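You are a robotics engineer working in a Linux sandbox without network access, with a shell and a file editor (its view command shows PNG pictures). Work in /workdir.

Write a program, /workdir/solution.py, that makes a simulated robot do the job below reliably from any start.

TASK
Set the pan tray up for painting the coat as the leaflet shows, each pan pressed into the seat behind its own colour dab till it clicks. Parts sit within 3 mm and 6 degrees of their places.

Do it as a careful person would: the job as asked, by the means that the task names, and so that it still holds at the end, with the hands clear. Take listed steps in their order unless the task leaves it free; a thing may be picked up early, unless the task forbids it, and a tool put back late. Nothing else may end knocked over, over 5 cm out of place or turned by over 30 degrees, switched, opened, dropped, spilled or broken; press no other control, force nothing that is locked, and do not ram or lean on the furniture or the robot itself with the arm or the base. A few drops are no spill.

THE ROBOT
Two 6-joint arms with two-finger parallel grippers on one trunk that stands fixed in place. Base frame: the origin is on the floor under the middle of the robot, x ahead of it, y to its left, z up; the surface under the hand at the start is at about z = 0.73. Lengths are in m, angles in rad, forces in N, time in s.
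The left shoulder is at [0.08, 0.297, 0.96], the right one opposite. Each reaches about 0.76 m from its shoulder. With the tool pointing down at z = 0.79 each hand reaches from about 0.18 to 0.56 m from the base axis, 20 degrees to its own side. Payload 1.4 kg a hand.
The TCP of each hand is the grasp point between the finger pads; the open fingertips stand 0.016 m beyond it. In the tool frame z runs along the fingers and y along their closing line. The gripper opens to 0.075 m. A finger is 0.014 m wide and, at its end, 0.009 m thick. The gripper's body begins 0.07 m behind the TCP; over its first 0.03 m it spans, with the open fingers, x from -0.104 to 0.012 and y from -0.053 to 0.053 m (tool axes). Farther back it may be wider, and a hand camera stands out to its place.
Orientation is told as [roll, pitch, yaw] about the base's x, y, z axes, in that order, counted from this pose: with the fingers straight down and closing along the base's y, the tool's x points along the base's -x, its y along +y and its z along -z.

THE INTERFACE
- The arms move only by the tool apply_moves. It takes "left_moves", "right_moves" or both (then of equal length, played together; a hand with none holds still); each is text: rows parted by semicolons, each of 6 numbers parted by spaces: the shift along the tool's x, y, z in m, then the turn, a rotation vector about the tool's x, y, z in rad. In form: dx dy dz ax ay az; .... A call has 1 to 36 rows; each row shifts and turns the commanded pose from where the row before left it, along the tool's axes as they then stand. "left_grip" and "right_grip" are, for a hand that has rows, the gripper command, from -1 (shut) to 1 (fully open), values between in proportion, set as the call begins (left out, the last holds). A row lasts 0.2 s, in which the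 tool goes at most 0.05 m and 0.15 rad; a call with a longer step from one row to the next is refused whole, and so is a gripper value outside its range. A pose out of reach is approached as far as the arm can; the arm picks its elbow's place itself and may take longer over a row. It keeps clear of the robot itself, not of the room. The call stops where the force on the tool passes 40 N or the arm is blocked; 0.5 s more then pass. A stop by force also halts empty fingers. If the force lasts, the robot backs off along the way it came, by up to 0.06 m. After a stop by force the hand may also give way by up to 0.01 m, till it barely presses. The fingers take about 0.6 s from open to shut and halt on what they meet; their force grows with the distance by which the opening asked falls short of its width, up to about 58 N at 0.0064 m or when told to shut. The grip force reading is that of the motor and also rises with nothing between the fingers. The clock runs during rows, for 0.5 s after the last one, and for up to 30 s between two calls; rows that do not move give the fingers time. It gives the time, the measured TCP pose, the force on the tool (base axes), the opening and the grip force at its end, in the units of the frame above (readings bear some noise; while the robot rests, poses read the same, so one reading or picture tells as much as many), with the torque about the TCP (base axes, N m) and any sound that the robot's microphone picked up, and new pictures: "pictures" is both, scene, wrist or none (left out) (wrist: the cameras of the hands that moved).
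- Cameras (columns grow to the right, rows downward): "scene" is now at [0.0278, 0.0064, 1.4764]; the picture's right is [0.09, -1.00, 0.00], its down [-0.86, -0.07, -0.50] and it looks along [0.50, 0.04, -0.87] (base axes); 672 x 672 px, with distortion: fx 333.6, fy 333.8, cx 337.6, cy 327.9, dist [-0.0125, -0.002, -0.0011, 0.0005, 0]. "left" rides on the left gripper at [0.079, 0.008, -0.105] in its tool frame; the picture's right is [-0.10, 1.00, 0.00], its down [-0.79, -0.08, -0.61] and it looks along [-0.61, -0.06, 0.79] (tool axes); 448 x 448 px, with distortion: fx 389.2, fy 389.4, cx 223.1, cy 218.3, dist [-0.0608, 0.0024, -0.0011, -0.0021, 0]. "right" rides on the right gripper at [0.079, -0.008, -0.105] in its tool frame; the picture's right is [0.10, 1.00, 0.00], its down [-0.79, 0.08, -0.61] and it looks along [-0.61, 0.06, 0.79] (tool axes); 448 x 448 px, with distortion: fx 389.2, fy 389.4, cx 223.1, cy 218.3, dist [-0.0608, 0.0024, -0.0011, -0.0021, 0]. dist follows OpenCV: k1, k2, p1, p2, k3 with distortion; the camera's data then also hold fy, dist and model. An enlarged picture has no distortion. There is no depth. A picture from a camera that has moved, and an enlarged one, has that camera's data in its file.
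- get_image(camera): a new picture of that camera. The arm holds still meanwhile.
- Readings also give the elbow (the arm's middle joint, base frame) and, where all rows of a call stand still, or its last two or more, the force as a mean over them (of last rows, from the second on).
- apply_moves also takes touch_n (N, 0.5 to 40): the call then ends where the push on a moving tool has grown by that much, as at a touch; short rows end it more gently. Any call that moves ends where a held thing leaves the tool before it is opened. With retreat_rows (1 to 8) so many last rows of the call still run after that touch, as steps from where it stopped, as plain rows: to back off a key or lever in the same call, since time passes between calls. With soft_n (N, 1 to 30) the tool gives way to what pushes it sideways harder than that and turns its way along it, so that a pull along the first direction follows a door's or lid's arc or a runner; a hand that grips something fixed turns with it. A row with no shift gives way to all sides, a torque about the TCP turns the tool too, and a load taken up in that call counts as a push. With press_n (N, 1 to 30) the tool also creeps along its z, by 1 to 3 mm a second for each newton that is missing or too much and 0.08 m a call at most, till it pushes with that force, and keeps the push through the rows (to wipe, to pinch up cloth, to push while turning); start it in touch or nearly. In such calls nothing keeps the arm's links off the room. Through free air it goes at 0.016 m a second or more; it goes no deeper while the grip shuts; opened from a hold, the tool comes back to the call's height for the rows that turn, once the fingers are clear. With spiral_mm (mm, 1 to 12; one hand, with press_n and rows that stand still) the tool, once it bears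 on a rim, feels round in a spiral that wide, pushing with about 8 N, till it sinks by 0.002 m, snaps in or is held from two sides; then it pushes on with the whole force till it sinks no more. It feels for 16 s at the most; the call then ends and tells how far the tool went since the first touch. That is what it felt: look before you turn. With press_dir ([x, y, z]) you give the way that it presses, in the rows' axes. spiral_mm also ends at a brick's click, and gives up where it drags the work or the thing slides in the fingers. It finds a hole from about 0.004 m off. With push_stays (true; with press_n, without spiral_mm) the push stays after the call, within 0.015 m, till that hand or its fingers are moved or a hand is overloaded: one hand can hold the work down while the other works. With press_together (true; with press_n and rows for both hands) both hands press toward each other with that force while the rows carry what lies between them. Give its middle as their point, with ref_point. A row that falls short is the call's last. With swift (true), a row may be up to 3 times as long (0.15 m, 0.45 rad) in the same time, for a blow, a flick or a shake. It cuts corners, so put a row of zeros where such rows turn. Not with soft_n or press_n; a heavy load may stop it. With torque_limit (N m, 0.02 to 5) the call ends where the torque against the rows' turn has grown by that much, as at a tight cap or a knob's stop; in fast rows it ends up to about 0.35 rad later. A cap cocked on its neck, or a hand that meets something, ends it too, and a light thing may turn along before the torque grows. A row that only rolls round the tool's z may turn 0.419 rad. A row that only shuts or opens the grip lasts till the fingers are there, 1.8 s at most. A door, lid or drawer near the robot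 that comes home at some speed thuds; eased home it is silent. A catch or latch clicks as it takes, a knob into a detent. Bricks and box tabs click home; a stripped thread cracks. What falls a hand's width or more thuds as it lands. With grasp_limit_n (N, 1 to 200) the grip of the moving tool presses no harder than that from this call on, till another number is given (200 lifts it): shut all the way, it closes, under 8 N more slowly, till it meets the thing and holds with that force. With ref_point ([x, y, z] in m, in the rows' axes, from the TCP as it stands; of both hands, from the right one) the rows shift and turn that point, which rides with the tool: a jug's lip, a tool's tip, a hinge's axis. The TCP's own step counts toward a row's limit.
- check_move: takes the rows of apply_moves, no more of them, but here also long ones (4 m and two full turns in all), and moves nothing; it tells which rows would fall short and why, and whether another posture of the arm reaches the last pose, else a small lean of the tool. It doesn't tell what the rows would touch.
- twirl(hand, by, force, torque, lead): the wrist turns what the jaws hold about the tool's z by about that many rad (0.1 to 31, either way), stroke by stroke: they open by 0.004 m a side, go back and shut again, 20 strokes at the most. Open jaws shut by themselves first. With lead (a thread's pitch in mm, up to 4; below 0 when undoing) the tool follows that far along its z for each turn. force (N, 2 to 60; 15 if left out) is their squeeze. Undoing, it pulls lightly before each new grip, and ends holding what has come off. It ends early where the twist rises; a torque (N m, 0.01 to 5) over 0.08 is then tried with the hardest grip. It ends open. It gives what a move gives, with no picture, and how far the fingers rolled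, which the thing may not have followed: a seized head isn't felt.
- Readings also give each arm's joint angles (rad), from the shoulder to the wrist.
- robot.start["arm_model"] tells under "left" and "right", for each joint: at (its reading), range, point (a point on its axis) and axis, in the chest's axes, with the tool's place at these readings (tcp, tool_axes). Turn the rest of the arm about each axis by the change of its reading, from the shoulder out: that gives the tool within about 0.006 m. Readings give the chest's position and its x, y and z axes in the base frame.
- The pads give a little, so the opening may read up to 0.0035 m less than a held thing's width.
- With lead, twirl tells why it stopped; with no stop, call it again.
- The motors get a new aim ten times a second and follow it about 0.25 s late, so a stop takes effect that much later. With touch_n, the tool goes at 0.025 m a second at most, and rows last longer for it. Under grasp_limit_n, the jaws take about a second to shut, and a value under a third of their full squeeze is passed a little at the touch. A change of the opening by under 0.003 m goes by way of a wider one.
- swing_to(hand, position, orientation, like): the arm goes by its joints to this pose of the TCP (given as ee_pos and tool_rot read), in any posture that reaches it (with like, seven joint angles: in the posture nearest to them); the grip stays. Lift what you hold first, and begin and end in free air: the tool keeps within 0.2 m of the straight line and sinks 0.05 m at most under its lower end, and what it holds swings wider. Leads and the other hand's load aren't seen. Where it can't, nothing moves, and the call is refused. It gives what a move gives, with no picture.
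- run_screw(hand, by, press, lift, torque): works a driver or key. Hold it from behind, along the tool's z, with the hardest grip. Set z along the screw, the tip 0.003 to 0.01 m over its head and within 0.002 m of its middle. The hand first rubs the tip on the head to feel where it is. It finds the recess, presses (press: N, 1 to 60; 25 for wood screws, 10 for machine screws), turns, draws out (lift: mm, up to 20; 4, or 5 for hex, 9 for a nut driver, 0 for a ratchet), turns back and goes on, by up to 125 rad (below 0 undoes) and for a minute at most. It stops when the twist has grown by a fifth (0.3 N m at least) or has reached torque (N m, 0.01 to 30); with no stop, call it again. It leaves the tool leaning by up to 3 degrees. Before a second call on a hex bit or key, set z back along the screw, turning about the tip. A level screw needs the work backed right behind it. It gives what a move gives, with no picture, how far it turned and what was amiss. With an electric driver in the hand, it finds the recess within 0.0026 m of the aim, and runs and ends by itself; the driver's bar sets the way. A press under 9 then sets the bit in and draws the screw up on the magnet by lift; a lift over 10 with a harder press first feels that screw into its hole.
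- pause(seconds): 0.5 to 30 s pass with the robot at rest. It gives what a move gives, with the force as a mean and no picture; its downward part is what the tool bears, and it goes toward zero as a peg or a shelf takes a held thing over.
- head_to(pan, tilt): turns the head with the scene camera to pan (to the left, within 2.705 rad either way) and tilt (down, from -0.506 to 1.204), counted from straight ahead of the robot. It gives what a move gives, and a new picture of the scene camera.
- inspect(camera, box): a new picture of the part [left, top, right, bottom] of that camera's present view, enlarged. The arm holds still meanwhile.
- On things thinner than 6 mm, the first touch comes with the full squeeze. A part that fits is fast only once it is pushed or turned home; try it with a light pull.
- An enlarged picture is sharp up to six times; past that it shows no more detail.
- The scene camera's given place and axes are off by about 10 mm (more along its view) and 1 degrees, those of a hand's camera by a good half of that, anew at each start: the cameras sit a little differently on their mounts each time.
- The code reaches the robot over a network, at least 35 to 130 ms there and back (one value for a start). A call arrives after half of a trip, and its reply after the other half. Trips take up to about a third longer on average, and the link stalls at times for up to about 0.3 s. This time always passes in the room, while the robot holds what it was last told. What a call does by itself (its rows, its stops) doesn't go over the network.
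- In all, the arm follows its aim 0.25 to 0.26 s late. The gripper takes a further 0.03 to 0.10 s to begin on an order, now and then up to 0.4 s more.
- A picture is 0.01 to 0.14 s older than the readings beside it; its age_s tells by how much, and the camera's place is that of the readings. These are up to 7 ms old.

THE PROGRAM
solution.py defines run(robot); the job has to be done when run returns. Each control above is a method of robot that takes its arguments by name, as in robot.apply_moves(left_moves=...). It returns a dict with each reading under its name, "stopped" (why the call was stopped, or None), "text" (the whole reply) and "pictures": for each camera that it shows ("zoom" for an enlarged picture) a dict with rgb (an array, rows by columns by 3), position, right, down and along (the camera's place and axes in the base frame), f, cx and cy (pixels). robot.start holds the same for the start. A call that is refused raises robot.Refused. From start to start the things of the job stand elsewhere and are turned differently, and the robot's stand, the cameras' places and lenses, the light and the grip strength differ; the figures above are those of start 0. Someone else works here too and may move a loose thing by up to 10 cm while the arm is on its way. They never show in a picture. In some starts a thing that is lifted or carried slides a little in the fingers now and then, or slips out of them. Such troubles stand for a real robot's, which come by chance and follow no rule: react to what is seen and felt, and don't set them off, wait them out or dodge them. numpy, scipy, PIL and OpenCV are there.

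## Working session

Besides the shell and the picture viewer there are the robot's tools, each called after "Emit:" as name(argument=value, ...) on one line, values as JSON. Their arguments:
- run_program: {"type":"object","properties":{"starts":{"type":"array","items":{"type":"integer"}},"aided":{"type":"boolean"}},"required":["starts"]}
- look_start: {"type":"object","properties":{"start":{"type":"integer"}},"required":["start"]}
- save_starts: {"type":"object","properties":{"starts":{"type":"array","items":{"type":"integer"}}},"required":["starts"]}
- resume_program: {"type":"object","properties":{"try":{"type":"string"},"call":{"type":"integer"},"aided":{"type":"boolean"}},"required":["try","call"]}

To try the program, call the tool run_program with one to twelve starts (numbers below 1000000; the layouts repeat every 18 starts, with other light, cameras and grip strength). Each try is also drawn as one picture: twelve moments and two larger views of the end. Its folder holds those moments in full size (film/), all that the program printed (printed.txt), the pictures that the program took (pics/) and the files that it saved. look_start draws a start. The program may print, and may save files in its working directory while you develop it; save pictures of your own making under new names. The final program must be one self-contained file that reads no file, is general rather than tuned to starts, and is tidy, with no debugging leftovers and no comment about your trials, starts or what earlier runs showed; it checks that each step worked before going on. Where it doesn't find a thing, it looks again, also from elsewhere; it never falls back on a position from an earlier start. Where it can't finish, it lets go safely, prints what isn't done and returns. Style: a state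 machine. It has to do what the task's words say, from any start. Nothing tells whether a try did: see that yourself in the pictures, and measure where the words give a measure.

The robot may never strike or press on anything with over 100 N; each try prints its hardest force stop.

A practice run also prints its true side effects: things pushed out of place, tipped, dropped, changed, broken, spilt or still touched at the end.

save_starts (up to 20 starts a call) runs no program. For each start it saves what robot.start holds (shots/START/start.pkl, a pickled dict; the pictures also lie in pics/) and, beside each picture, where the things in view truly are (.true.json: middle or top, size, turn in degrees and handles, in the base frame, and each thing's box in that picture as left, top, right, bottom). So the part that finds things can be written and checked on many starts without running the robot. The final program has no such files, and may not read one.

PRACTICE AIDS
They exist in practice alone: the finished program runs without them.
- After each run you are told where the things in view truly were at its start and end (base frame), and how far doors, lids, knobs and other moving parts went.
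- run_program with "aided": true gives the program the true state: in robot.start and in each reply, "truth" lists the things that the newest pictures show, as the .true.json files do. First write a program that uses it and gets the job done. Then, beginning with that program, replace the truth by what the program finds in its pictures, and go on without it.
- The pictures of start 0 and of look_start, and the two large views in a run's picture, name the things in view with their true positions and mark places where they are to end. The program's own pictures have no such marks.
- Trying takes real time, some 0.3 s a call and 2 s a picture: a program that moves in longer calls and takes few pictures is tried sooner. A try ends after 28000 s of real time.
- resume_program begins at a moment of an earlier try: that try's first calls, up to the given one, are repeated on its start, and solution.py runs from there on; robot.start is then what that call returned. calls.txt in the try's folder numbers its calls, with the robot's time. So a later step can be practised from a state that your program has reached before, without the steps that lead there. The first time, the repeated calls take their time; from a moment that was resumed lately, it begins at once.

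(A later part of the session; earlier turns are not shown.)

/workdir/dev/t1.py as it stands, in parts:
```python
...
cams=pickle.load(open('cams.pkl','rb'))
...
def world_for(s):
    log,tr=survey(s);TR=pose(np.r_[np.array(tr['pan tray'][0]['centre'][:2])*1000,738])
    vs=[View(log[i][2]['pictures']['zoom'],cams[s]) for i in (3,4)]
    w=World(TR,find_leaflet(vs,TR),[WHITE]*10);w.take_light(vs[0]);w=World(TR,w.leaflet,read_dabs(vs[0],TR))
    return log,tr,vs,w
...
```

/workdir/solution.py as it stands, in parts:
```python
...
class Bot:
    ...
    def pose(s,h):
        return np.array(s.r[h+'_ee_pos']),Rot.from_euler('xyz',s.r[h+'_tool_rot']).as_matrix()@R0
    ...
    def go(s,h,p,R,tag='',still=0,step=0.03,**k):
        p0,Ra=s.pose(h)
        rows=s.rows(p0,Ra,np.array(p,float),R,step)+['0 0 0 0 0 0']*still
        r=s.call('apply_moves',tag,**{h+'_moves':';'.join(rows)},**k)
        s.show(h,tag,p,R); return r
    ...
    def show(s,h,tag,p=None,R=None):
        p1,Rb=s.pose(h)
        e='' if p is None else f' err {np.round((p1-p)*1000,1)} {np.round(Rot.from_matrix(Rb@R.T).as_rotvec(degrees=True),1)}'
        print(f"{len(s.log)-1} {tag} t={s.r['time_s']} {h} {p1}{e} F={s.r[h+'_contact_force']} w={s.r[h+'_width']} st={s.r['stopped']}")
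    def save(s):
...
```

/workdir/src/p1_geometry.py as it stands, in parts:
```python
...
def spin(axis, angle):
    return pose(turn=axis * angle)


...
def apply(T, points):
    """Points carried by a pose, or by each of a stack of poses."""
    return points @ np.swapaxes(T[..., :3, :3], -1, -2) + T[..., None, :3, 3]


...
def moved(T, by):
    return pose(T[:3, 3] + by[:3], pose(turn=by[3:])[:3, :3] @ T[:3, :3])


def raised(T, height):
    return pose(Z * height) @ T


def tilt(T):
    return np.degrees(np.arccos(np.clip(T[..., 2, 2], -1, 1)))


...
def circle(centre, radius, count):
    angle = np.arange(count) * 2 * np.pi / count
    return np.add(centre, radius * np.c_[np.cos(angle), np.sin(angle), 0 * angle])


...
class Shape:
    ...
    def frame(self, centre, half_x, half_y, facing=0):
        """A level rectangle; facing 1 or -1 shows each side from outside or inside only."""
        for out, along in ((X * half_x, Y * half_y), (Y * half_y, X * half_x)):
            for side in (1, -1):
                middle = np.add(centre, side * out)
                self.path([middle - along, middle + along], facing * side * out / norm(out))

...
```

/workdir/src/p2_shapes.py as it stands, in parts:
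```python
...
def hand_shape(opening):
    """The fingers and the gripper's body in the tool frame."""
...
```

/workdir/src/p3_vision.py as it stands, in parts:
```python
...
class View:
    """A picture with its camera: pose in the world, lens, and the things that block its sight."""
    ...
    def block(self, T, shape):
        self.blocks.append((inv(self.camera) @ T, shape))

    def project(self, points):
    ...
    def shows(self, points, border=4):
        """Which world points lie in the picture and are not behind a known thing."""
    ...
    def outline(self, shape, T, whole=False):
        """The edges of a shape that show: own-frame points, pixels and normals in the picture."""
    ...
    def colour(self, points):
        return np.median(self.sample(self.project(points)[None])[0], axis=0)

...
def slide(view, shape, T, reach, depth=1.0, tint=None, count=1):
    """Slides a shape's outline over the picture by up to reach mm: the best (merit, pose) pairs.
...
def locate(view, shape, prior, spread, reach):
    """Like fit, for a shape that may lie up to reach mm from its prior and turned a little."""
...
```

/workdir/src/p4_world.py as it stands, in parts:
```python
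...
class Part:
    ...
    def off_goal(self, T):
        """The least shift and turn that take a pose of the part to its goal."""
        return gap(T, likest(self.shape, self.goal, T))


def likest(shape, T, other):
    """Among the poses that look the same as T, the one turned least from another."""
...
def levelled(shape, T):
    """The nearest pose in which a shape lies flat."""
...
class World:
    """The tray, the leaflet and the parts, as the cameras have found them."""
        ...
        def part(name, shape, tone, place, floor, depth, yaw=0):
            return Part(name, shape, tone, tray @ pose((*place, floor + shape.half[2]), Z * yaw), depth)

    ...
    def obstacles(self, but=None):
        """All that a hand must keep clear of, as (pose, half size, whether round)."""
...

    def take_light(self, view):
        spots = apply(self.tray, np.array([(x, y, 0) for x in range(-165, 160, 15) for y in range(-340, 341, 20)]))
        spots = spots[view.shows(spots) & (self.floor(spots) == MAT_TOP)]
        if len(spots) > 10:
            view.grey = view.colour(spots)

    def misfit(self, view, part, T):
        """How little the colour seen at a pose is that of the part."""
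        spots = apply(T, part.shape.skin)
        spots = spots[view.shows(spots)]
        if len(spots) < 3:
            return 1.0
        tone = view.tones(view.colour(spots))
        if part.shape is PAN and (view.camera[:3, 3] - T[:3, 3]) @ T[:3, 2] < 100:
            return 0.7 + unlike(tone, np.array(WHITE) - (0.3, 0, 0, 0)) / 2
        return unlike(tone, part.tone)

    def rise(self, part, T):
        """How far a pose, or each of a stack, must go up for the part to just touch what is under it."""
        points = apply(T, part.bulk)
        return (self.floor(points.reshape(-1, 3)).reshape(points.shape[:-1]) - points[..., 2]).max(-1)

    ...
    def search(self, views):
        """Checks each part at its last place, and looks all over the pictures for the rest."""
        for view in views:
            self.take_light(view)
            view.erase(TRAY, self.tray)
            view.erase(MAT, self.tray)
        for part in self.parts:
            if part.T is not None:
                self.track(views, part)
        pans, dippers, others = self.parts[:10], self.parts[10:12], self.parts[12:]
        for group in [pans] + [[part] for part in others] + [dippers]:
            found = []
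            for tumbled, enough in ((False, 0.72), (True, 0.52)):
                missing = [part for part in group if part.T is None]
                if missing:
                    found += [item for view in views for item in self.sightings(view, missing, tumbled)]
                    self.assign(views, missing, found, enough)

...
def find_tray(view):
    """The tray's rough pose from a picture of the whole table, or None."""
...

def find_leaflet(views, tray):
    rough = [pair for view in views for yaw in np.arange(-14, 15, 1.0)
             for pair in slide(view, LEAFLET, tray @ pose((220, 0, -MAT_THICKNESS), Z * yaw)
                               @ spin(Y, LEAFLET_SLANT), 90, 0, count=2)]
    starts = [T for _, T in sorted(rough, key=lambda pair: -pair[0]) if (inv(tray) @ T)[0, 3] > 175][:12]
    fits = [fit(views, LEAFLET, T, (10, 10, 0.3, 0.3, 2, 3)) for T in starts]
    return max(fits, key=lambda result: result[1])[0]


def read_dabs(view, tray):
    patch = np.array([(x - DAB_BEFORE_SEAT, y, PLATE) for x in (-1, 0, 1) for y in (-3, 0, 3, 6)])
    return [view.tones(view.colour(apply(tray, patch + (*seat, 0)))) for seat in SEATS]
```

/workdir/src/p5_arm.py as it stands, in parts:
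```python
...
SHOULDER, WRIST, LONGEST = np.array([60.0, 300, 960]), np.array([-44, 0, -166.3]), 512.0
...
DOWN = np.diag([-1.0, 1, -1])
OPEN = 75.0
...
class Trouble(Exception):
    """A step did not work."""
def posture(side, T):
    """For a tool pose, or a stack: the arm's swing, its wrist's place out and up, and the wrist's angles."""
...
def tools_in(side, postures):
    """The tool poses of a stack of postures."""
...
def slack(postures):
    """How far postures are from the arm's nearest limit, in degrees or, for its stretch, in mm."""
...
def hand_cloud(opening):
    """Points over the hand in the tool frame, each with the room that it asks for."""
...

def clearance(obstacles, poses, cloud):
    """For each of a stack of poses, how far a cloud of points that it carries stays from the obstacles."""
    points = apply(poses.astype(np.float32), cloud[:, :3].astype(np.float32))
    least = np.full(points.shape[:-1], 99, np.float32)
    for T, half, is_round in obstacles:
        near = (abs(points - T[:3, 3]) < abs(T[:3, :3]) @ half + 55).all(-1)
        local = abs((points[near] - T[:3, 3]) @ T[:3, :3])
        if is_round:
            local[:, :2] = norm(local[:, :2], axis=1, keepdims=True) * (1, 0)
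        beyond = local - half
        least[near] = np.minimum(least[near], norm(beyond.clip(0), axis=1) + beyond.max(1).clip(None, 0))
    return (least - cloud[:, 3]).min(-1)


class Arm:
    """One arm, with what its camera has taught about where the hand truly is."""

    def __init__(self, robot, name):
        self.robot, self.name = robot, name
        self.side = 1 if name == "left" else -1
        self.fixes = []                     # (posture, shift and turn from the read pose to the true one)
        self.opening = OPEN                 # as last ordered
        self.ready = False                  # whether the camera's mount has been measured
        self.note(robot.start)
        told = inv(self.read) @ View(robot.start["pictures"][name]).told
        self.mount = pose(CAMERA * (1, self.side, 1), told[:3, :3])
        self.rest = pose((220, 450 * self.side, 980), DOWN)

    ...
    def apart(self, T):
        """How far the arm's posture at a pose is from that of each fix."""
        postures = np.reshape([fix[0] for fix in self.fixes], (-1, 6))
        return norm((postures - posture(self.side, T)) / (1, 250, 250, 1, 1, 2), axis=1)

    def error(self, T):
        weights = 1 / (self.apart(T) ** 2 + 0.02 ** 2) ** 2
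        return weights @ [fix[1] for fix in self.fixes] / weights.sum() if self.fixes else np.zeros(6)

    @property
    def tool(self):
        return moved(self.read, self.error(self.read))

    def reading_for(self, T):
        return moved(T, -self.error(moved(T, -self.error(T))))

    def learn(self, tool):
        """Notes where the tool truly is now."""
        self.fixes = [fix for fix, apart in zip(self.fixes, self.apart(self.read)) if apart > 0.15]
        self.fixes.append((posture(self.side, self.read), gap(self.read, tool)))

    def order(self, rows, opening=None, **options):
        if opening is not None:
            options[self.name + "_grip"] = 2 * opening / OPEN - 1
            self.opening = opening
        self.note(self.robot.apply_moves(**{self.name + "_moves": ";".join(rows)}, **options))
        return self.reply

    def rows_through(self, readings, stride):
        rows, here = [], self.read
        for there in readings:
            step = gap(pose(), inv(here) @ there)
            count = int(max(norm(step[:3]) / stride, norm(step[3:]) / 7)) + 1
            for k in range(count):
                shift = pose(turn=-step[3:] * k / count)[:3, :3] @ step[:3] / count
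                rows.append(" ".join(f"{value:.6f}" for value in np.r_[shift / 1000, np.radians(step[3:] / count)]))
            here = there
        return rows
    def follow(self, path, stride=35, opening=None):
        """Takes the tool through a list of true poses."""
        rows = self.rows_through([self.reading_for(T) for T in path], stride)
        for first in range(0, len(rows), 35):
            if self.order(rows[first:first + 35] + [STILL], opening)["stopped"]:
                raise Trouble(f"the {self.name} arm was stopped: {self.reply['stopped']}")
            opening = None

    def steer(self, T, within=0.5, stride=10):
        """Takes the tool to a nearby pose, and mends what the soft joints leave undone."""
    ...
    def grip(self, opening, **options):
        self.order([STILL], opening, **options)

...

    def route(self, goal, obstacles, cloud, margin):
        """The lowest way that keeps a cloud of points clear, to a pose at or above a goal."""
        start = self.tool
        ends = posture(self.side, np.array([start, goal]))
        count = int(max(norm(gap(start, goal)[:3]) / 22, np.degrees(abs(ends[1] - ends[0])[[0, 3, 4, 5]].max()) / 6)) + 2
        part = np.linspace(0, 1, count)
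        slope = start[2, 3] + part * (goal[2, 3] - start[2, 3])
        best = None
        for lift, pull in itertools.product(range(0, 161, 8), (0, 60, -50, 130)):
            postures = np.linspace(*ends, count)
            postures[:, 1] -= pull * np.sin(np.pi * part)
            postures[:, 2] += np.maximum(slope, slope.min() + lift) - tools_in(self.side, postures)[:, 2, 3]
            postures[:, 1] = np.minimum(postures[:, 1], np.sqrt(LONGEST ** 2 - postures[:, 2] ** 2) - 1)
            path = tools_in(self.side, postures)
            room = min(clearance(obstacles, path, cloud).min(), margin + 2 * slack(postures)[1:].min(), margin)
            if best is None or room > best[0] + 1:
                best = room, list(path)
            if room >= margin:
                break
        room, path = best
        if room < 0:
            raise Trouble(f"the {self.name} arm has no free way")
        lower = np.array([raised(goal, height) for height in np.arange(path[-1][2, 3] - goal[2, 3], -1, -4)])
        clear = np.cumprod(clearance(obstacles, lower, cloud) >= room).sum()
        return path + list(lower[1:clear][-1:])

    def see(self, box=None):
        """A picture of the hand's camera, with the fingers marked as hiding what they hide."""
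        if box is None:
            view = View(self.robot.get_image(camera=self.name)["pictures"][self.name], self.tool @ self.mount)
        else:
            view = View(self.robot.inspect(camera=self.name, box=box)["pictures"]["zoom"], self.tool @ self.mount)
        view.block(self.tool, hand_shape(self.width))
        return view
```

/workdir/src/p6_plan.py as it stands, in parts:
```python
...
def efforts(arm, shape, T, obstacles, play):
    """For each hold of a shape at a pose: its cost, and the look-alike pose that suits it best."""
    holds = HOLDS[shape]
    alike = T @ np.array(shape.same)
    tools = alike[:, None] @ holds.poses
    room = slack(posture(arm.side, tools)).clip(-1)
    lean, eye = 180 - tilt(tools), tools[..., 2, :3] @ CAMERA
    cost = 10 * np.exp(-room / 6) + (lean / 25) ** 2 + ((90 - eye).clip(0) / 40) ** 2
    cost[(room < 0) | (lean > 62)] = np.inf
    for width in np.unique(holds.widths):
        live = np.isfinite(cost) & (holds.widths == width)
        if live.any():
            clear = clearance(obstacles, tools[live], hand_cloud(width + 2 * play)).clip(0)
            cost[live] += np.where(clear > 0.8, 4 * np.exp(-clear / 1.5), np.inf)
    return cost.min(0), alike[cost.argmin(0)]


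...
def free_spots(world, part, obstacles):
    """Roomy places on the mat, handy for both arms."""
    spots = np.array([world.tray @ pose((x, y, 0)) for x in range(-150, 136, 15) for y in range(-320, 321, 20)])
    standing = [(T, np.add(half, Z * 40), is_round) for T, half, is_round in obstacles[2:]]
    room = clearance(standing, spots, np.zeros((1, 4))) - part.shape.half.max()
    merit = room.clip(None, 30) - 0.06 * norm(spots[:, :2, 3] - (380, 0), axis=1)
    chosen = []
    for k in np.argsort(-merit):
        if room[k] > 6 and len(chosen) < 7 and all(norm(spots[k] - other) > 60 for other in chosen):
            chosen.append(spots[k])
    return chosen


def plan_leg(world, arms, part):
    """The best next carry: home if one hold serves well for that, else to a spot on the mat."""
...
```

```bash
cd /workdir && python3 - <<'EOF'
p='/workdir/src/p5_arm.py';s=open(p).read()
a=s.index("def clearance(");b=s.index("class Arm:")
s=s[:a]+'''def clearance(obstacles, poses, cloud, enough):
    """For each of a stack of poses, how far the cloud that it carries stays from the obstacles, up to enough."""
    points = (poses[:, :3, :3] @ cloud[:, :3].T + poses[:, :3, 3:]).transpose(1, 2, 0).astype(np.float32)
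    low, high = points.min(2) - cloud[:, 3] - enough, points.max(2) + cloud[:, 3] + enough
    least = np.full(len(poses), float(enough))
    for T, half, is_round in obstacles:
        extent = abs(T[:3, :3]) @ half
        near = ((low.T < T[:3, 3] + extent) & (high.T > T[:3, 3] - extent)).all(1)
        if near.any():
            back = inv(T).astype(np.float32)
            local = abs(np.tensordot(back[:3, :3], points[:, near], 1) + back[:3, 3, None, None])
            if is_round:
                local[0], local[1] = np.hypot(local[0], local[1]), 0
            beyond = local - np.float32(half)[:, None, None]
            distance = np.sqrt((beyond.clip(0) ** 2).sum(0)) + beyond.max(0).clip(None, 0)
            least = np.minimum(least, (distance - cloud[near, 3:]).min(0))
    return least


'''+s[b:]
s=s.replace("room = min(clearance(obstacles, path, cloud).min(), margin + 2 * slack(postures)[1:].min(), margin)","room = min(clearance(obstacles, path, cloud, margin).min(), margin + 2 * slack(postures)[1:].min())")
s=s.replace("clearance(obstacles, lower, cloud) >= room","clearance(obstacles, lower, cloud, margin) >= room")
open(p,'w').write(s)
p='/workdir/src/p6_plan.py';s=open(p).read()
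s=s.replace("hand_cloud(width + 2 * play)).clip(0)","hand_cloud(width + 2 * play), 7).clip(0)")
s=s.replace("""    room = clearance(standing, spots, np.zeros((1, 4))) - part.shape.half.max()
    merit = room.clip(None, 30) - 0.06""","""    room = clearance(standing, spots, np.array([[0, 0, 0, part.shape.half.max()]]), 30)
    merit = room - 0.06""")
open(p,'w').write(s)
EOF
cd dev; (OMP_NUM_THREADS=1 python3 t5.py 0 1 2 3 4 5 6 7 8 > /tmp/o1.txt & OMP_NUM_THREADS=1 python3 t5.py 9 10 11 12 13 14 15 16 17 > /tmp/o2.txt; wait); cat /tmp/o1.txt /tmp/o2.txt
```

```text
L 0 [450.  30.]
   4: [l c8.5 w24/38 lean 20 slack 44,15]
   10: [r c17.4 w38/52 lean 40 slack 16,70]
  t 3.4
L 1 [550.  30.]
   0: [l c16.7 w24/38 lean 30 slack 3,37]
   1: [l c12.0 w24/38 lean 30 slack 39,23]
   2: [l c16.6 w24/38 lean 30 slack 56,9]
   3: [l c19.4 w24/38 lean 40 slack 45,30]
   4: [l c23.4 w24/38 lean 40 slack 47,9]
   7: [l c7.1 w24/38 lean 20 slack 54,24]
   8: [l c11.7 w24/38 lean 30 slack 36,45]
   9: [l c12.0 w24/38 lean 30 slack 77,23]
   10: [r c10.8 w38/52 lean 30 slack 71,15]
   11: [r c31.4 w38/52 lean 50 slack 11,57 via [400.  90.]] [r c4.3 w38/52 lean 20 slack 55,25]
   13: NONE [685. -30. 750.]
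  t 4.5
L 2 [500. 130.]
   4: [l c7.2 w24/38 lean 20 slack 55,22]
   10: [r c11.4 w38/52 lean 30 slack 69,13]
   13: [r c24.3 w8/22 lean 50 slack 23,58 via [350. 170.]] [l c0.9 w8/22 lean 0 slack 55,40]
  t 3.8
L 3 [550.  80.]
   0: [l c11.0 w24/38 lean 30 slack 53,51]
   1: [l c11.7 w24/38 lean 30 slack 37,41]
   2: [l c11.8 w24/38 lean 30 slack 37,28]
   3: [l c13.6 w24/38 lean 30 slack 59,14]
   4: [l c19.3 w24/38 lean 40 slack 45,37]
   8: [l c11.7 w24/38 lean 30 slack 30,65]
   9: [l c9.4 w24/38 lean 20 slack 57,12]
   10: [r c16.7 w38/52 lean 40 slack 61,36]
   11: [r c17.3 w38/52 lean 40 slack 17,79]
   13: [r c5.5 w8/22 lean 0 slack 22,33 via [400.   0.]] [l c1.1 w8/22 lean 0 slack 32,26]
  t 2.9
L 4 [550. -20.]
   0: [l c11.8 w24/38 lean 30 slack 77,19]
   1: [l c19.2 w24/38 lean 40 slack 48,42]
   2: [l c19.7 w24/38 lean 40 slack 46,23]
   3: [l c25.1 w24/38 lean 0 slack 34,51 via [400. 160.]] [r c19.4 w24/38 lean 40 slack 61,28]
   4: [l c24.0 w24/38 lean 0 slack 28,44 via [400.  80.]] [r c18.3 w24/38 lean 30 slack 59,7]
   5: [l c7.0 w24/38 lean 20 slack 14,35]
   6: [l c7.8 w24/38 lean 20 slack 50,18]
   7: [l c11.7 w24/38 lean 30 slack 36,38]
   8: [l c13.4 w24/38 lean 30 slack 23,16]
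   9: [l c13.8 w34/48 lean 0 slack 20,44 via [400.  80.]] [r c7.3 w24/38 lean 20 slack 46,22]
   10: [r c9.2 w38/52 lean 30 slack 30,32]
   11: [r c16.8 w38/52 lean 40 slack 30,74]
  t 5.8
L 5 [550.  80.]
   0: [l c11.0 w24/38 lean 30 slack 75,51]
   1: [l c11.7 w24/38 lean 30 slack 37,41]
   2: [l c11.8 w24/38 lean 30 slack 57,28]
   3: [l c13.6 w24/38 lean 30 slack 59,14]
   4: [l c19.3 w24/38 lean 40 slack 45,37]
   8: [l c19.4 w34/48 lean 40 slack 35,34]
   9: [l c9.4 w24/38 lean 20 slack 31,12]
   10: [l c14.0 w38/52 lean 24 slack 22,19]
   11: NONE [ 767. -236.  745.]
   13: [r c15.5 w54/68 lean 38 slack 24,48 via [400. 160.]] [l c1.1 w8/22 lean 0 slack 46,26]
  t 3.5
L 6 [500.  80.]
   3: [l c7.9 w24/38 lean 20 slack 58,17]
   4: [l c11.3 w34/48 lean 20 slack 43,8]
   10: [r c8.9 w38/52 lean 30 slack 55,38]
   11: [r c7.7 w38/52 lean 20 slack 6,21]
   13: [r c7.0 w8/22 lean 20 slack 25,55 via [350.  80.]] [l c0.9 w8/22 lean 0 slack 51,37]
  t 3.9
L 7 [400.  30.]
  t 3.0
L 8 [450. -20.]
   3: [l c11.7 w24/38 lean 30 slack 30,43]
   4: [r c11.5 w34/48 lean 30 slack 28,45]
  t 5.9
L 9 [450.  80.]
   11: [r c10.3 w38/52 lean 30 slack 12,74]
   13: [r c4.9 w8/22 lean 0 slack 40,47 via [300.   0.]] [l c0.8 w8/22 lean 0 slack 46,45]
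  t 3.2
L 10 [500. -20.]
   1: [l c9.4 w34/48 lean 20 slack 40,10]
   2: [l c12.0 w24/38 lean 30 slack 29,26]
   3: [l c17.4 w24/38 lean 0 slack 44,50 via [350.  80.]] [r c11.7 w24/38 lean 30 slack 61,31]
   4: [l c14.4 w24/38 lean 0 slack 40,41 via [350.  80.]] [r c8.8 w34/48 lean 20 slack 33,12]
   8: [l c11.2 w24/38 lean 20 slack 7,18]
   9: [l c10.3 w24/38 lean 0 slack 21,48 via [350.  80.]] [r c4.4 w34/48 lean 10 slack 43,25]
   11: [r c18.7 w38/52 lean 34 slack 19,47 via [350.   0.]] [r c1.3 w38/52 lean 0 slack 43,28]
   13: NONE [ 739. -350.  742.]
  t 6.5
L 11 [550.  30.]
   0: [l c11.0 w24/38 lean 30 slack 75,37]
   1: [l c12.1 w24/38 lean 30 slack 34,23]
   2: [l c16.6 w24/38 lean 30 slack 56,9]
   3: [l c19.4 w24/38 lean 40 slack 45,30]
   4: [l c23.4 w24/38 lean 40 slack 47,9]
   7: [l c7.1 w24/38 lean 20 slack 49,24]
   8: [l c11.7 w24/38 lean 30 slack 36,45]
   9: [l c12.0 w24/38 lean 30 slack 77,23]
   10: [r c9.8 w38/52 lean 24 slack 24,15]
   13: [r c9.0 w8/22 lean 30 slack 21,24]
  t 4.1
L 12 [350.  30.]
  t 2.6
L 13 [400.  80.]
  t 3.0
L 14 [450.  80.]
   11: [r c17.4 w38/52 lean 40 slack 18,64]
  t 3.2
L 15 [550.  30.]
   0: [l c11.0 w24/38 lean 30 slack 52,37]
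   1: [l c12.0 w24/38 lean 30 slack 40,23]
   2: [l c16.6 w24/38 lean 30 slack 56,9]
   3: [l c19.4 w24/38 lean 40 slack 45,30]
   4: [l c23.4 w24/38 lean 40 slack 47,9]
   7: [l c7.1 w24/38 lean 20 slack 49,24]
   8: [l c11.7 w24/38 lean 30 slack 36,45]
   9: [l c12.0 w24/38 lean 30 slack 77,23]
   10: [r c28.7 w38/52 lean 43 slack 7,67]
  t 3.3
L 16 [450. -20.]
   3: [l c11.7 w24/38 lean 30 slack 30,43]
   4: [r c11.5 w34/48 lean 30 slack 28,45]
  t 5.2
L 17 [450. -20.]
   2: [l c7.3 w24/38 lean 20 slack 47,29]
   3: [l c11.7 w24/38 lean 30 slack 30,43]
   4: [r c11.5 w34/48 lean 30 slack 28,45]
   12: [r c12.0 w52/66 lean 30 slack 18,54]
  t 5.1
```

```bash
cd /workdir && cat > src/p7_job.py <<'EOF'


# ----------------------------------------------------------------------------- the state machine

HEAD_AIMS = [(0.0, 1.05), (-0.15, 0.95), (0.15, 1.15)]
TRIES = 8                                   # mishaps with one part before it is given up


class Job:
    """Each state does one step, checks it, and gives the next state."""

    def __init__(self, robot):
        self.robot = robot
        self.arms = [Arm(robot, "left"), Arm(robot, "right")]
        self.world = self.part = self.leg = self.arm = None
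        self.mend = pose()                  # takes the scene camera's told pose to its true one
        self.grip = None                    # the pose of the held part in the tool frame
        self.scene = None

    def run(self):
        state = self.start
        while state:
            try:
                state = state()
            except (Trouble, self.robot.Refused) as trouble:
                print(f"{self.part.name if self.part else 'start'}: {trouble}")
                state = self.recover if state != self.recover else self.finish

    # States.

    def start(self):
        """Swings the arms out of the way, and finds the tray, the leaflet and the colour dabs."""
        for arm in self.arms:
            arm.follow([arm.rest])
        for pan, down in HEAD_AIMS:
            self.scene = View(self.robot.head_to(pan=pan, tilt=down)["pictures"]["scene"])
            rough = find_tray(self.scene)
            if rough is None:
                continue
            views = [self.zoom(rough, (0, 130), 270), self.zoom(rough, (30, -290), 270)]
            seen = refine_tray(views, rough)
            if seen is None:
                continue
            tray = pose((*seen[:2, 3], MAT_TOP), Z * gap(pose(), seen)[5])
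            self.mend = tray @ inv(seen)
            for view in views + [self.scene]:
                view.camera = self.mend @ view.told
                take_light(view, tray)
            self.world = World(tray, find_leaflet(views, tray), read_dabs(views[0], tray))
            self.world.search(views)
            return self.choose
        print("The tray was not found.")
        return self.finish

    def survey(self):
        """Looks over the table again with the arms out of the way."""
        self.park()
        self.world.search([self.zoom(self.world.tray, (0, 130), 270), self.zoom(self.world.tray, (30, -290), 270)])
        return self.choose

    def choose(self):
        """Takes the leaflet's next step, and plans how to carry its part."""
        self.part = next((part for part in self.world.parts if not part.home and part.tries < TRIES), None)
        if self.part is None:
            return self.finish
        if self.part.T is None:
            self.part.tries += 1
            return self.survey
        self.leg = plan_leg(self.world, self.arms, self.part)
        if self.leg is None:
            self.part.tries += 3
            raise Trouble("no hand can get hold of it")
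        self.arm = self.leg.arm
        self.park(but=self.arm)
        return self.approach if self.arm.ready else self.calibrate

    def calibrate(self):
        """Measures the camera's mount against the fingers, and the arm against the tray."""
        arm = self.arm
        over = pose((min(self.world.tray[0, 3] - 40, 450), self.world.tray[1, 3] + 40 * arm.side, MAT_TOP + 90), DOWN)
        self.travel(over, OPEN)
        view = arm.see()
        arm.mount = find_mount(view, arm.mount, arm.width)
        view.blocks = []
        view.camera = arm.tool @ arm.mount
        view.block(arm.tool, hand_shape(arm.width))
        self.take_bearing(view, wide=True)
        arm.ready = True
        return self.approach

    def approach(self):
        """Brings the hand over the part and finds the part there."""
        arm, part, leg = self.arm, self.part, self.leg
        tool = leg.start @ leg.hold
        self.travel(raised(tool, 38), leg.opening)
        self.spot(wide=True)
        return self.grasp

    def grasp(self):
        arm, part, leg = self.arm, self.part, self.leg
        aim = likest(part.shape, part.T, leg.start) @ leg.hold
        arm.steer(raised(aim, 3 + apply(part.T, part.bulk)[:, 2].max() - apply(aim, 16 * Z[None])[0, 2] + 7 * abs(aim[2, 0])))
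        self.spot(wide=False)
        start = likest(part.shape, part.T, leg.start)
        arm.steer(start @ leg.hold, stride=6)
        self.grip = inv(arm.tool) @ start
        arm.grip(0)
        if abs(arm.width - leg.width + 1.5) > 4:
            raise Trouble("the fingers did not close on it")
        part.T = None
        return self.carry

    def carry(self):
        arm, part, leg = self.arm, self.part, self.leg
        arm.follow([raised(arm.tool, 12)], stride=6)
        self.feel(arm.see())
        self.travel(leg.end @ inv(self.grip))
        return self.line_up if leg.last else self.set_down

    def line_up(self):
        """Steers the part to just over its seat, by pictures that show both."""
        arm, part, leg = self.arm, self.part, self.leg
        for look in range(7):
            view = arm.see()
            self.feel(view)
            self.take_bearing(view, wide=look == 0)
            end = likest(part.shape, leg.end, arm.tool @ self.grip) if part.shape.round else leg.end
            over = raised(end, part.depth + 2)
            miss = gap(arm.tool @ self.grip, over)
            if look and norm(miss[:2]) < 0.3 and abs(miss[2]) < 1.2 and norm(miss[3:]) < 0.8:
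                break
            arm.steer(over @ inv(self.grip), within=0.2)
        return self.press

    def press(self):
        arm, part = self.arm, self.part
        down = [float(value) for value in -arm.tool[2, :3]]
        reply = arm.order([STILL] * 5, press_n=3 if part.shape is BRUSH else 12, press_dir=down)
        self.feel(arm.see())
        return self.release

    def set_down(self):
        arm, part, leg = self.arm, self.part, self.leg
        arm.steer(raised(leg.end, 6) @ inv(self.grip))
        arm.order([STILL] * 5, press_n=3, press_dir=[float(value) for value in -arm.tool[2, :3]])
        part.relays += 1
        return self.release

    def release(self):
        arm, part, leg = self.arm, self.part, self.leg
        part.T, self.grip = arm.tool @ self.grip, None
        arm.grip(leg.width + 2 * RELEASE_PLAY)
        arm.follow([raised(arm.tool, 25)], stride=6)
        return self.check

    def check(self):
        arm, part, leg = self.arm, self.part, self.leg
        view = arm.see()
        if leg.last:
            self.take_bearing(view, wide=False)
        part.T, support, _ = fit([view], part.shape, part.T, (3, 3, 3, 4, 4, 4), reaches=(8, 5, 3, 2, 1.5))
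        part.home = leg.last
        return self.choose

    def recover(self):
        return self.finish

    def finish(self):
        self.park()

    # Helpers.

    def zoom(self, tray, spot, size):
        """An enlarged picture of the scene camera round a spot given in the tray's frame."""
        middle = self.scene.project(apply(tray, np.array([(*spot, 0.0)])))[0].clip(size / 2, self.scene.size - size / 2)
        box = [int(edge) for edge in np.r_[middle - size / 2, middle + size / 2]]
        view = View(self.robot.inspect(camera="scene", box=box)["pictures"]["zoom"])
        view.camera = self.mend @ view.told
        return view

    def park(self, but=None):
        for arm in self.arms:
            if arm is not but and norm(arm.tool[:3, 3] - arm.rest[:3, 3]) > 40:
                arm.follow(arm.route(arm.rest, self.world.obstacles(), hand_cloud(arm.opening), 18))

    def travel(self, goal, opening=None):
        """Takes the hand, and what it holds, to a pose or as near over it as is safe."""
        arm = self.arm
        if self.grip is None:
            cloud, margin = np.r_[hand_cloud(arm.opening), hand_cloud(opening)], 18
        else:
            cloud, margin = np.r_[hand_cloud(arm.width), np.insert(apply(self.grip, self.part.bulk), 3, 0, axis=1)], 12
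        arm.follow(arm.route(goal, self.world.obstacles(), cloud, margin), opening=opening)

    def take_bearing(self, view, wide):
        """Learns from the tray in a picture where the hand truly is."""
        arm, world = self.arm, self.world
        for part in world.parts:
            if part.T is not None:
                view.block(part.T, part.shape)
        if self.grip is not None:
            view.block(arm.tool @ self.grip, self.part.shape)
        if wide:
            T, support, spread = locate(view, TRAY, world.tray, (10, 10, 8, 3, 3, 3), 30)
            T, support, spread = fit([view], TRAY, T, (10, 10, 8, 3, 3, 3), reaches=(8, 5, 3, 2, 1.5, 1.5))
        else:
            T, support, spread = fit([view], TRAY, world.tray, (3, 3, 3, 1, 1, 1))
        if support < 0.55:
            raise Trouble("the hand's camera does not make out the tray")
        arm.learn(world.tray @ inv(T) @ arm.tool)
        view.camera = arm.tool @ arm.mount

    def spot(self, wide):
        """Finds the part under the hand, and learns from it where the hand truly is."""
        arm, part = self.arm, self.part
        view = arm.see()
        if wide:
            seen, support, _ = locate(view, part.shape, part.T, (10, 10, 6, 3, 3, 6), 28)
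        else:
            seen, support, _ = fit([view], part.shape, part.T, (2, 2, 2, 1, 1, 2))
        if support < 0.5:
            part.T = None
            raise Trouble("it is not where it was")
        true = levelled(part.shape, seen) if tilt(seen) < 8 else seen.copy()
        true[:2, 3] = part.T[:2, 3]
        part.T = raised(true, self.world.rise(part, true))
        arm.learn(part.T @ inv(seen) @ arm.tool)

    def feel(self, view):
        """Measures how the held part sits in the fingers."""
        arm = self.arm
        if arm.width < self.leg.width - 5:
            raise Trouble("it has slipped from the fingers")
        seen, support, _ = fit([view], self.part.shape, arm.tool @ self.grip, (2, 2, 2, 4, 4, 4), reaches=(8, 5, 3, 2, 1.5, 1.5))
        self.grip = inv(arm.tool) @ seen


def run(robot):
    Job(robot).run()
EOF
python3 - <<'EOF'
p='/workdir/src/p4_world.py';s=open(p).read()
a=s.index("    def take_light(self, view):");b=s.index("    def misfit(")
s=s[:a]+s[b:]
s=s.replace("self.take_light(view)","take_light(view, self.tray)")
s=s.replace('''def find_leaflet(''','''def refine_tray(views, rough):
    """The tray's pose from enlarged pictures, or None."""
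    spread = (20, 20, 15, 1.5, 1.5, 2)
    starts = [T for yaw in (-3, 0, 3) for _, T in slide(views[0], TRAY, rough @ spin(Z, yaw), 80, 0)]
    T, support, _ = max((fit(views, TRAY, T, spread, reaches=(6, 4, 3, 2, 1.5, 1.5)) for T in starts),
                        key=lambda result: result[1])
    return T if support > 0.55 else None


def take_light(view, tray):
    """Notes the mat's colour in a picture."""
    spots = apply(tray, np.array([(x, y, 0) for x in range(-165, 160, 15) for y in range(-340, 341, 20)
                                  if abs(x) > 110 or abs(y) > 145]))
    spots = spots[view.shows(spots)]
    if len(spots) > 10:
        view.grey = view.colour(spots)


def find_mount(view, mount, opening):
    """The camera's pose in the tool frame, from the fingers in its picture."""
    hand, tool = hand_shape(opening), view.camera @ inv(mount)
    view.blocks = []
    starts = [T for depth in (-8, -4, 0, 4, 8) for _, T in slide(view, hand, pose(depth * view.camera[:3, 2]) @ tool, 18)]
    T, support, _ = max((fit([view], hand, T, (5, 5, 5, 0.6, 0.6, 0.6), tool, (8, 6, 4, 3, 2, 1.5)) for T in starts),
                        key=lambda result: result[1])
    return inv(T) @ view.camera


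def find_leaflet(''')
open(p,'w').write(s)
p='/workdir/dev/t1.py';s=open(p).read()
s=s.replace("w.take_light(vs[0])","take_light(vs[0],TR)");open(p,'w').write(s)
EOF
cat > dev/hook.py <<'EOF'


# ======================= development hook =======================
import pickle, time, traceback, os
np.set_printoptions(suppress=True, linewidth=200, precision=2)
LOG = []; TRACE = []; JOB = [None]; PIC = [0]; T0 = time.time()
def say(*a):
    TRACE.append(f"[{len(LOG)} t{LOG[-1][2].get('time_s',0) if LOG else 0}] " + ' '.join(str(x) for x in a))
class Proxy:
    def __init__(s, robot): s._r = robot; s.start = robot.start; s.Refused = robot.Refused
    def __getattr__(s, name):
        def call(**k):
            r = getattr(s._r, name)(**k)
            light = dict(r); light['pictures'] = {c: {a: b for a, b in p.items() if a != 'rgb'} for c, p in r.get('pictures', {}).items()}
            LOG.append((name, k, light))
            if r.get('pictures'): PIC[0] = len(LOG)
            extra = [l for l in r.get('text', '').split('\n') if l.strip() and not any(l.startswith(p) for p in ('time_s', 'left_', 'right_', 'chest', 'head pan'))]
            if name == 'apply_moves' and (r.get('stopped') or 'press_n' in k or 'touch_n' in k or 'sound' in r.get('text', '').lower() or any('short' in l for l in extra)):
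                arm = 'left' if 'left_moves' in k else 'right'
                say('  MOVE', {a: b for a, b in k.items() if 'moves' not in a and a != 'press_dir'}, 'F', r[arm + '_contact_force'], 'w', r[arm + '_width'], r.get('stopped'), ' | '.join(extra)[:400])
            return r
        return call
def overlay(view, items, name):
    k = 2; im = cv2.resize(np.uint8(255 * (view.rgb / 255.) ** 0.7), None, fx=k, fy=k, interpolation=cv2.INTER_CUBIC)
    cols = [(255, 0, 0), (0, 200, 0), (0, 120, 255), (255, 0, 255), (255, 160, 0)]
    for j, (shape, T) in enumerate(items):
        for u, w in view.outline(shape, T)[1]:
            cv2.circle(im, (int(((u + .5) * k - .5) * 16), int(((w + .5) * k - .5) * 16)), 18, cols[j % 5], -1, cv2.LINE_AA, 4)
    cv2.imwrite(f'ov_{PIC[0]:04d}_{name}.jpg', im[..., ::-1], [cv2.IMWRITE_JPEG_QUALITY, 85])
LASTFIT = []; _fit = fit
def fit(views, shape, *a, **k):
    r = _fit(views, shape, *a, **k); LASTFIT.append((views[0], shape, r)); return r
SNAP = []
def snap(job, name):
    w = job.world
    SNAP.append(dict(name=name, call=len(LOG), pic=PIC[0], grip=job.grip, part=w.parts.index(job.part) if job.part else None,
                     arm=job.arm.name if job.arm else None, tool=job.arm.tool if job.arm else None, mount=job.arm.mount if job.arm else None,
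                     width=job.arm.width if job.arm else None, Ts=[p.T for p in w.parts] if w else None, homes=[p.home for p in w.parts] if w else None,
                     leg=None if job.leg is None else {k: v for k, v in vars(job.leg).items() if k != 'arm'}))
def wrap(name):
    f = getattr(Job, name)
    def g(job, *a, **k):
        LASTFIT.clear(); before = job.grip; tb = job.arm.tool if job.arm else None; snap(job, 'in ' + name)
        try:
            return f(job, *a, **k)
        finally:
            try: report(job, name, before, tb)
            except Exception: say('report failed', traceback.format_exc()[-300:])
            snap(job, name)
    setattr(Job, name, g)
def report(job, name, before, tb):
    arm, part, leg = job.arm, job.part, job.leg
    best = lambda shape: max((x for x in LASTFIT if x[1] is shape), key=lambda x: x[2][1], default=None)
    if name in ('start', 'survey') and job.world:
        say(name, 'tray', job.world.tray[:2, 3], 'missing', [p.name for p in job.world.parts if p.T is None])
        for j, v in enumerate({id(x[0]): x[0] for x in LASTFIT if x[0] is not job.scene}.values()):
            overlay(v, [(p.shape, p.T) for p in job.world.parts if p.T is not None] + [(TRAY, job.world.tray), (LEAFLET, job.world.leaflet)], f'{name}{j}')
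    elif name == 'choose' and part and leg and part.T is not None:
        a, b = leg.start @ leg.hold, leg.end @ leg.hold
        say(f"== {part.name} at {part.T[:3,3].round(0)} tilt {tilt(part.T):.0f}: {leg.arm.name} c{leg.cost:.1f} w{leg.width:.0f}/{leg.opening:.0f} lean {180-tilt(a):.0f} slack {slack(posture(leg.arm.side,a)):.0f},{slack(posture(leg.arm.side,b)):.0f}", '' if leg.last else f'via {leg.end[:3,3].round(0)}')
    elif name == 'take_bearing':
        b = [x for x in LASTFIT if x[1] is TRAY][-1]
        say('  bearing', f'{b[2][1]:.2f}', 'd', gap(tb, arm.tool), 'err', arm.error(arm.read).round(1), '' if job.grip is None else f'off {part.off_goal(arm.tool @ job.grip)}')
        overlay(b[0], [(TRAY, job.world.tray)], 'tray')
    elif name == 'spot':
        b = best(part.shape)
        say('  spot', f'{b[2][1]:.2f}', 'sd', b[2][2], 'd', gap(tb, arm.tool).round(1), 'err', arm.error(arm.read).round(1))
        overlay(b[0], [(part.shape, b[2][0])], 'spot')
    elif name == 'feel' and LASTFIT:
        b = best(part.shape)
        say('  feel', f'{b[2][1]:.2f}', 'w', round(arm.width, 1), 'sd', b[2][2], 'grip-plan', gap(inv(leg.hold), job.grip) if job.grip is not None else None)
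        overlay(b[0], [(part.shape, b[2][0])], 'feel')
    elif name == 'check':
        b = best(part.shape)
        if b and part.T is not None:
            say('  check', f'{b[2][1]:.2f}', 'off', part.off_goal(part.T), 'home', part.home); overlay(b[0], [(part.shape, part.T)], 'check')
    elif name == 'calibrate':
        say('  mount', arm.mount[:3, 3] - CAMERA * (1, arm.side, 1))
    elif name == 'press' and job.grip is not None:
        say('  pressed: off', part.off_goal(arm.tool @ job.grip))
    else:
        say(' ', name)
for _n in ('start', 'survey', 'seek', 'choose', 'take_bearing', 'spot', 'feel', 'check', 'calibrate', 'press', 'recover', 'finish', 'review'):
    if hasattr(Job, _n): wrap(_n)
_print = print
def print(*a): say('PRINT', *a); _print(f'[{len(LOG)}]', *a)
def run(robot):
    job = Job(Proxy(robot))
    try:
        if 'prepare' in globals(): prepare(job)
        job.run()
    except Exception:
        print(traceback.format_exc())
    finally:
        open('trace.txt', 'w').write('\n'.join(TRACE))
        w = job.world
        pickle.dump(dict(log=LOG, snap=SNAP, tray=w and w.tray, leaflet=w and w.leaflet, tones=w and [p.tone for p in w.parts], mend=job.mend), open('log.pkl', 'wb'))
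        _print('real', round(time.time() - T0), 'calls', len(LOG), 'sim', LOG[-1][2].get('time_s'))
EOF
cat > dev/x1.py <<'EOF'
def prepare(job):
    f=Job.choose
    def g(j):
        for i,p in enumerate(j.world.parts):
            if i not in (0,1,3,5,11,12,13,14): p.tries=99
        return f(j)
    Job.choose=g
EOF
cat > build.sh <<'EOF'
#!/bin/bash
# build.sh [final | extra-file]
cd /workdir
if [ "$1" = final ]; then cat src/p*.py > solution.py; else cat src/p*.py dev/hook.py $1 > solution.py; fi
python3 -m py_compile solution.py && wc -l solution.py
EOF
chmod +x build.sh; ./build.sh dev/x1.py
cat > dev/t6.py <<'EOF'
from t1 import *
for s in range(18):
    log,tr=survey(s);TR=pose(np.r_[np.array(tr['pan tray'][0]['centre'][:2])*1000,738])
    v0=View(log[2][2]['pictures']['scene']);T=find_tray(v0)
    vs=[View(log[i][2]['pictures']['zoom']) for i in (3,4)]
    F=refine_tray(vs,T);C=cams[s]@inv(vs[0].told)
    print(s,gap(TR,T).round(0),gap(TR,F).round(1),gap(TR,C@F),round(fit(vs,TRAY,F,[1]*6,reaches=(1.5,))[1],2),v0.project(apply(TR,np.array([(0,130,0),(30,-290,0.)]))).round(0).ravel())
EOF
cd dev; OMP_NUM_THREADS=1 python3 t6.py
```

```text
1403 solution.py
0 [  6.   2. -14.   0.  -0.   1.] [  6.5   2.3 -12.5   0.    0.7   0.6] [ 0.02  0.   -0.04  0.   -0.    0.  ] 0.95 [275. 328. 438. 318.]
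1 [-2. 20.  1.  1. -0.  0.] [-1.4 20.   2.6  0.6  0.5  0.3] [ 0.  0. -0.  0. -0.  0.] 0.95 [283. 298. 426. 290.]
2 [16.  5.  1.  0. -1.  0.] [17.8  4.2  1.2  0.3 -0.5  0.1] [ 0.02  0.01 -0.03  0.   -0.01  0.  ] 0.96 [239. 312. 398. 303.]
3 [-12.  -8. -11.  -0.  -0.   1.] [-10.6  -8.6 -10.4  -0.3   0.6   0.7] [ 0.02  0.03 -0.04 -0.02 -0.01 -0.01] 0.96 [259. 296. 416. 287.]
4 [ 6.  3. 19. -0. -1. -0.] [ 5.8  3.  20.9 -0.3  0.2 -0.1] [-0.01  0.    0.01 -0.   -0.   -0.  ] 0.96 [299. 297. 446. 289.]
5 [ 14. -23.   3.  -1.  -1.  -1.] [ 15.6 -23.7   3.5  -0.8  -0.5  -0.7] [ 0.01  0.   -0.01 -0.   -0.   -0.  ] 0.97 [262. 297. 412. 288.]
6 [-6.  0. 12.  0. -1.  1.] [-5.  -0.  12.5  0.1 -0.6  0.9] [ 0.  0. -0.  0. -0.  0.] 0.96 [254. 311. 421. 301.]
7 [-12.   0.  -5.   0.   0.  -0.] [-11.1   0.2  -3.2   0.2   0.6  -0. ] [-0. -0.  0.  0.  0.  0.] 0.94 [269. 347. 446. 336.]
8 [-2.  3. -3. -0. -0. -0.] [-2.4  3.  -0.8 -0.1  0.4 -0.3] [ 0.01  0.   -0.01 -0.   -0.   -0.  ] 0.94 [296. 328. 453. 318.]
9 [-5. 25. 11.  1. -0. -0.] [-3.7 24.7 12.   1.4  0.4 -0.1] [-0.    0.    0.    0.01 -0.    0.01] 0.96 [268. 327. 406. 319.]
10 [-8.  2.  1.  1.  0. -0.] [-8.6  1.9  3.2  0.4  1.  -0.5] [-0.01 -0.    0.02  0.    0.    0.  ] 0.96 [296. 311. 452. 302.]
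11 [-8.  3. -5.  0. -1. -0.] [-7.1  2.5 -3.   0.1  0.1 -0.6] [ 0.01  0.   -0.02  0.   -0.    0.  ] 0.95 [275. 294. 439. 284.]
12 [-10.  -3.  -1.  -0.   1.  -0.] [-11.3  -3.2   1.3  -0.3   0.5  -0.2] [-0.02 -0.01  0.05 -0.    0.01 -0.  ] 0.91 [279. 360. 432. 350.]
13 [-18.  12.   7.   0.   0.  -0.] [-17.   11.5   6.9   0.2   1.1  -0.4] [-0.01 -0.    0.02 -0.    0.    0.  ] 0.96 [258. 344. 416. 334.]
14 [-26.  56.  13.   0.   2.  -1.] [-18.7  -7.5  -0.9  -0.1   0.4  -0.8] [-0.02 -0.01  0.03 -0.    0.01 -0.  ] 0.95 [247. 329. 426. 318.]
15 [-7. 11. 11.  0. -0.  0.] [-6.  11.  12.4  0.4  0.2  0.2] [-0.  0.  0.  0. -0.  0.] 0.94 [272. 293. 441. 283.]
16 [-10.  -7.  -3.   0.  -0.  -0.] [-9.5 -6.9 -0.4  0.   0.4 -0.2] [ 0.01 -0.   -0.01  0.   -0.    0.  ] 0.95 [299. 328. 444. 319.]
17 [ 2.  7. -1.  0. -0.  0.] [ 2.4  6.6  0.9 -0.1  0.6  0.2] [ 0.  0. -0.  0. -0.  0.] 0.95 [292. 328. 464. 318.]
```

```bash
cd /workdir && python3 - <<'EOF'
p='/workdir/src/p5_arm.py';s=open(p).read()
s=s.replace('''        self.fixes = []                     # (posture, shift and turn from the read pose to the true one)
        self.opening = OPEN                 # as last ordered
        self.ready = False                  # whether the camera's mount has been measured
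''','''        self.fixes = []                     # (posture, shift and turn from the read wrist to the true one)
        self.opening = OPEN                 # as last ordered
''')
a=s.index("    @property\n    def tool");b=s.index("    def order(")
s=s[:a]+'''    @property
    def tool(self):
        return moved(self.read @ pose(WRIST), self.error(self.read)) @ pose(-WRIST)

    def reading_for(self, T):
        reading = T
        for _ in range(3):
            reading = moved(T @ pose(WRIST), -self.error(reading)) @ pose(-WRIST)
        return reading

    def learn(self, tool):
        """Notes where the tool truly is now."""
        self.fixes = [fix for fix, apart in zip(self.fixes, self.apart(self.read)) if apart > 0.15]
        self.fixes.append((posture(self.side, self.read), gap(self.read @ pose(WRIST), tool @ pose(WRIST))))

    def postures(self, tools):
        """The postures for true tool poses, allowing for the arm's usual error."""
        shift = np.median([fix[1][:3] for fix in self.fixes], axis=0) if self.fixes else np.zeros(3)
        return posture(self.side, pose(-shift) @ tools)

'''+s[b:]
a=s.index("    def route(");b=s.index("    def see(")
s=s[:a]+'''    def route(self, goal, obstacles, cloud, margin):
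        """The lowest way that keeps a cloud of points clear, to a pose at or above a goal."""
        start, aim = self.read, self.reading_for(goal)
        ends = posture(self.side, np.array([start, aim]))
        turn = np.degrees(abs(ends[1] - ends[0])[[0, 3, 4, 5]].max())
        part = np.linspace(0, 1, int(max(norm(gap(start, aim)[:3]) / 22, turn / 6)) + 2)
        slope = start[2, 3] + part * (aim[2, 3] - start[2, 3])
        best = None
        for lift, pull in itertools.product(range(0, 161, 8), (0, 60, -50, 130)):
            postures = np.linspace(*ends, len(part))
            postures[:, 1] -= pull * np.sin(np.pi * part)
            postures[:, 2] += np.maximum(slope, slope.min() + lift) - tools_in(self.side, postures)[:, 2, 3]
            postures[:, 1] = np.minimum(postures[:, 1], np.sqrt(LONGEST ** 2 - postures[:, 2] ** 2))
            path = np.array([self.true_for(T) for T in tools_in(self.side, postures)])
            room = min(clearance(obstacles, path, cloud, margin).min(), margin + 2 + 2 * slack(postures)[1:].min())
            if best is None or room > best[0] + 1:
                best = room, list(path)
            if room >= margin:
                break
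        room, path = best
        if room < 0:
            raise Trouble(f"the {self.name} arm has no free way")
        lower = np.array([raised(goal, height) for height in np.linspace(path[-1][2, 3] - goal[2, 3], 0, 20)])
        clear = np.cumprod(clearance(obstacles, lower, cloud, margin) >= room).sum()
        return path + list(lower[1:clear][-1:])

'''+s[b:]
s=s.replace('''    @property
    def tool(self):
        return moved(self.read @ pose(WRIST), self.error(self.read)) @ pose(-WRIST)
''','''    @property
    def tool(self):
        return self.true_for(self.read)

    def true_for(self, reading):
        return moved(reading @ pose(WRIST), self.error(reading)) @ pose(-WRIST)
''')
open(p,'w').write(s)
p='/workdir/src/p6_plan.py';s=open(p).read()
s=s.replace("slack(posture(arm.side, tools))","slack(arm.postures(tools))")
open(p,'w').write(s)
p='/workdir/src/p7_job.py';s=open(p).read()
s=s.replace("(0, 130), 270","(0, 160), 270")
s=s.replace("""            self.world.search(views)
            return self.choose""","""            self.world.search(views)
            return self.calibrate""")
s=s.replace("        return self.approach if self.arm.ready else self.calibrate","        return self.approach")
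a=s.index("    def calibrate(");b=s.index("    def approach(")
s=s[:a]+'''    def calibrate(self):
        """Measures an arm's camera mount against its fingers, and the arm against the tray."""
        arm = self.arm = next(arm for arm in self.arms[::-1] if not arm.fixes)
        self.park(but=arm)
        x, y, _ = self.world.tray[:3, 3]
        self.travel(pose((min(x - 50, 440), y + 20 * arm.side, MAT_TOP + 90), DOWN), OPEN)
        view = arm.see()
        arm.mount = find_mount(view, arm.mount, arm.width)
        view.camera = arm.tool @ arm.mount
        view.block(arm.tool, hand_shape(arm.width))
        self.take_bearing(view, reach=50)
        return self.choose if all(arm.fixes for arm in self.arms) else self.calibrate

'''+s[b:]
s=s.replace("def take_bearing(self, view, wide):","def take_bearing(self, view, reach=0):")
s=s.replace("        if wide:\n            T, support, spread = locate(view, TRAY, world.tray, (10, 10, 8, 3, 3, 3), 30)","        if reach:\n            T, support, spread = locate(view, TRAY, world.tray, (15, 15, 10, 3, 3, 3), reach)")
s=s.replace("self.take_bearing(view, wide=look == 0)","self.take_bearing(view, reach=0 if look else 20)")
s=s.replace("self.take_bearing(view, wide=False)","self.take_bearing(view)")
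open(p,'w').write(s)
EOF
./build.sh dev/x1.py
```

```text
1412 solution.py
```

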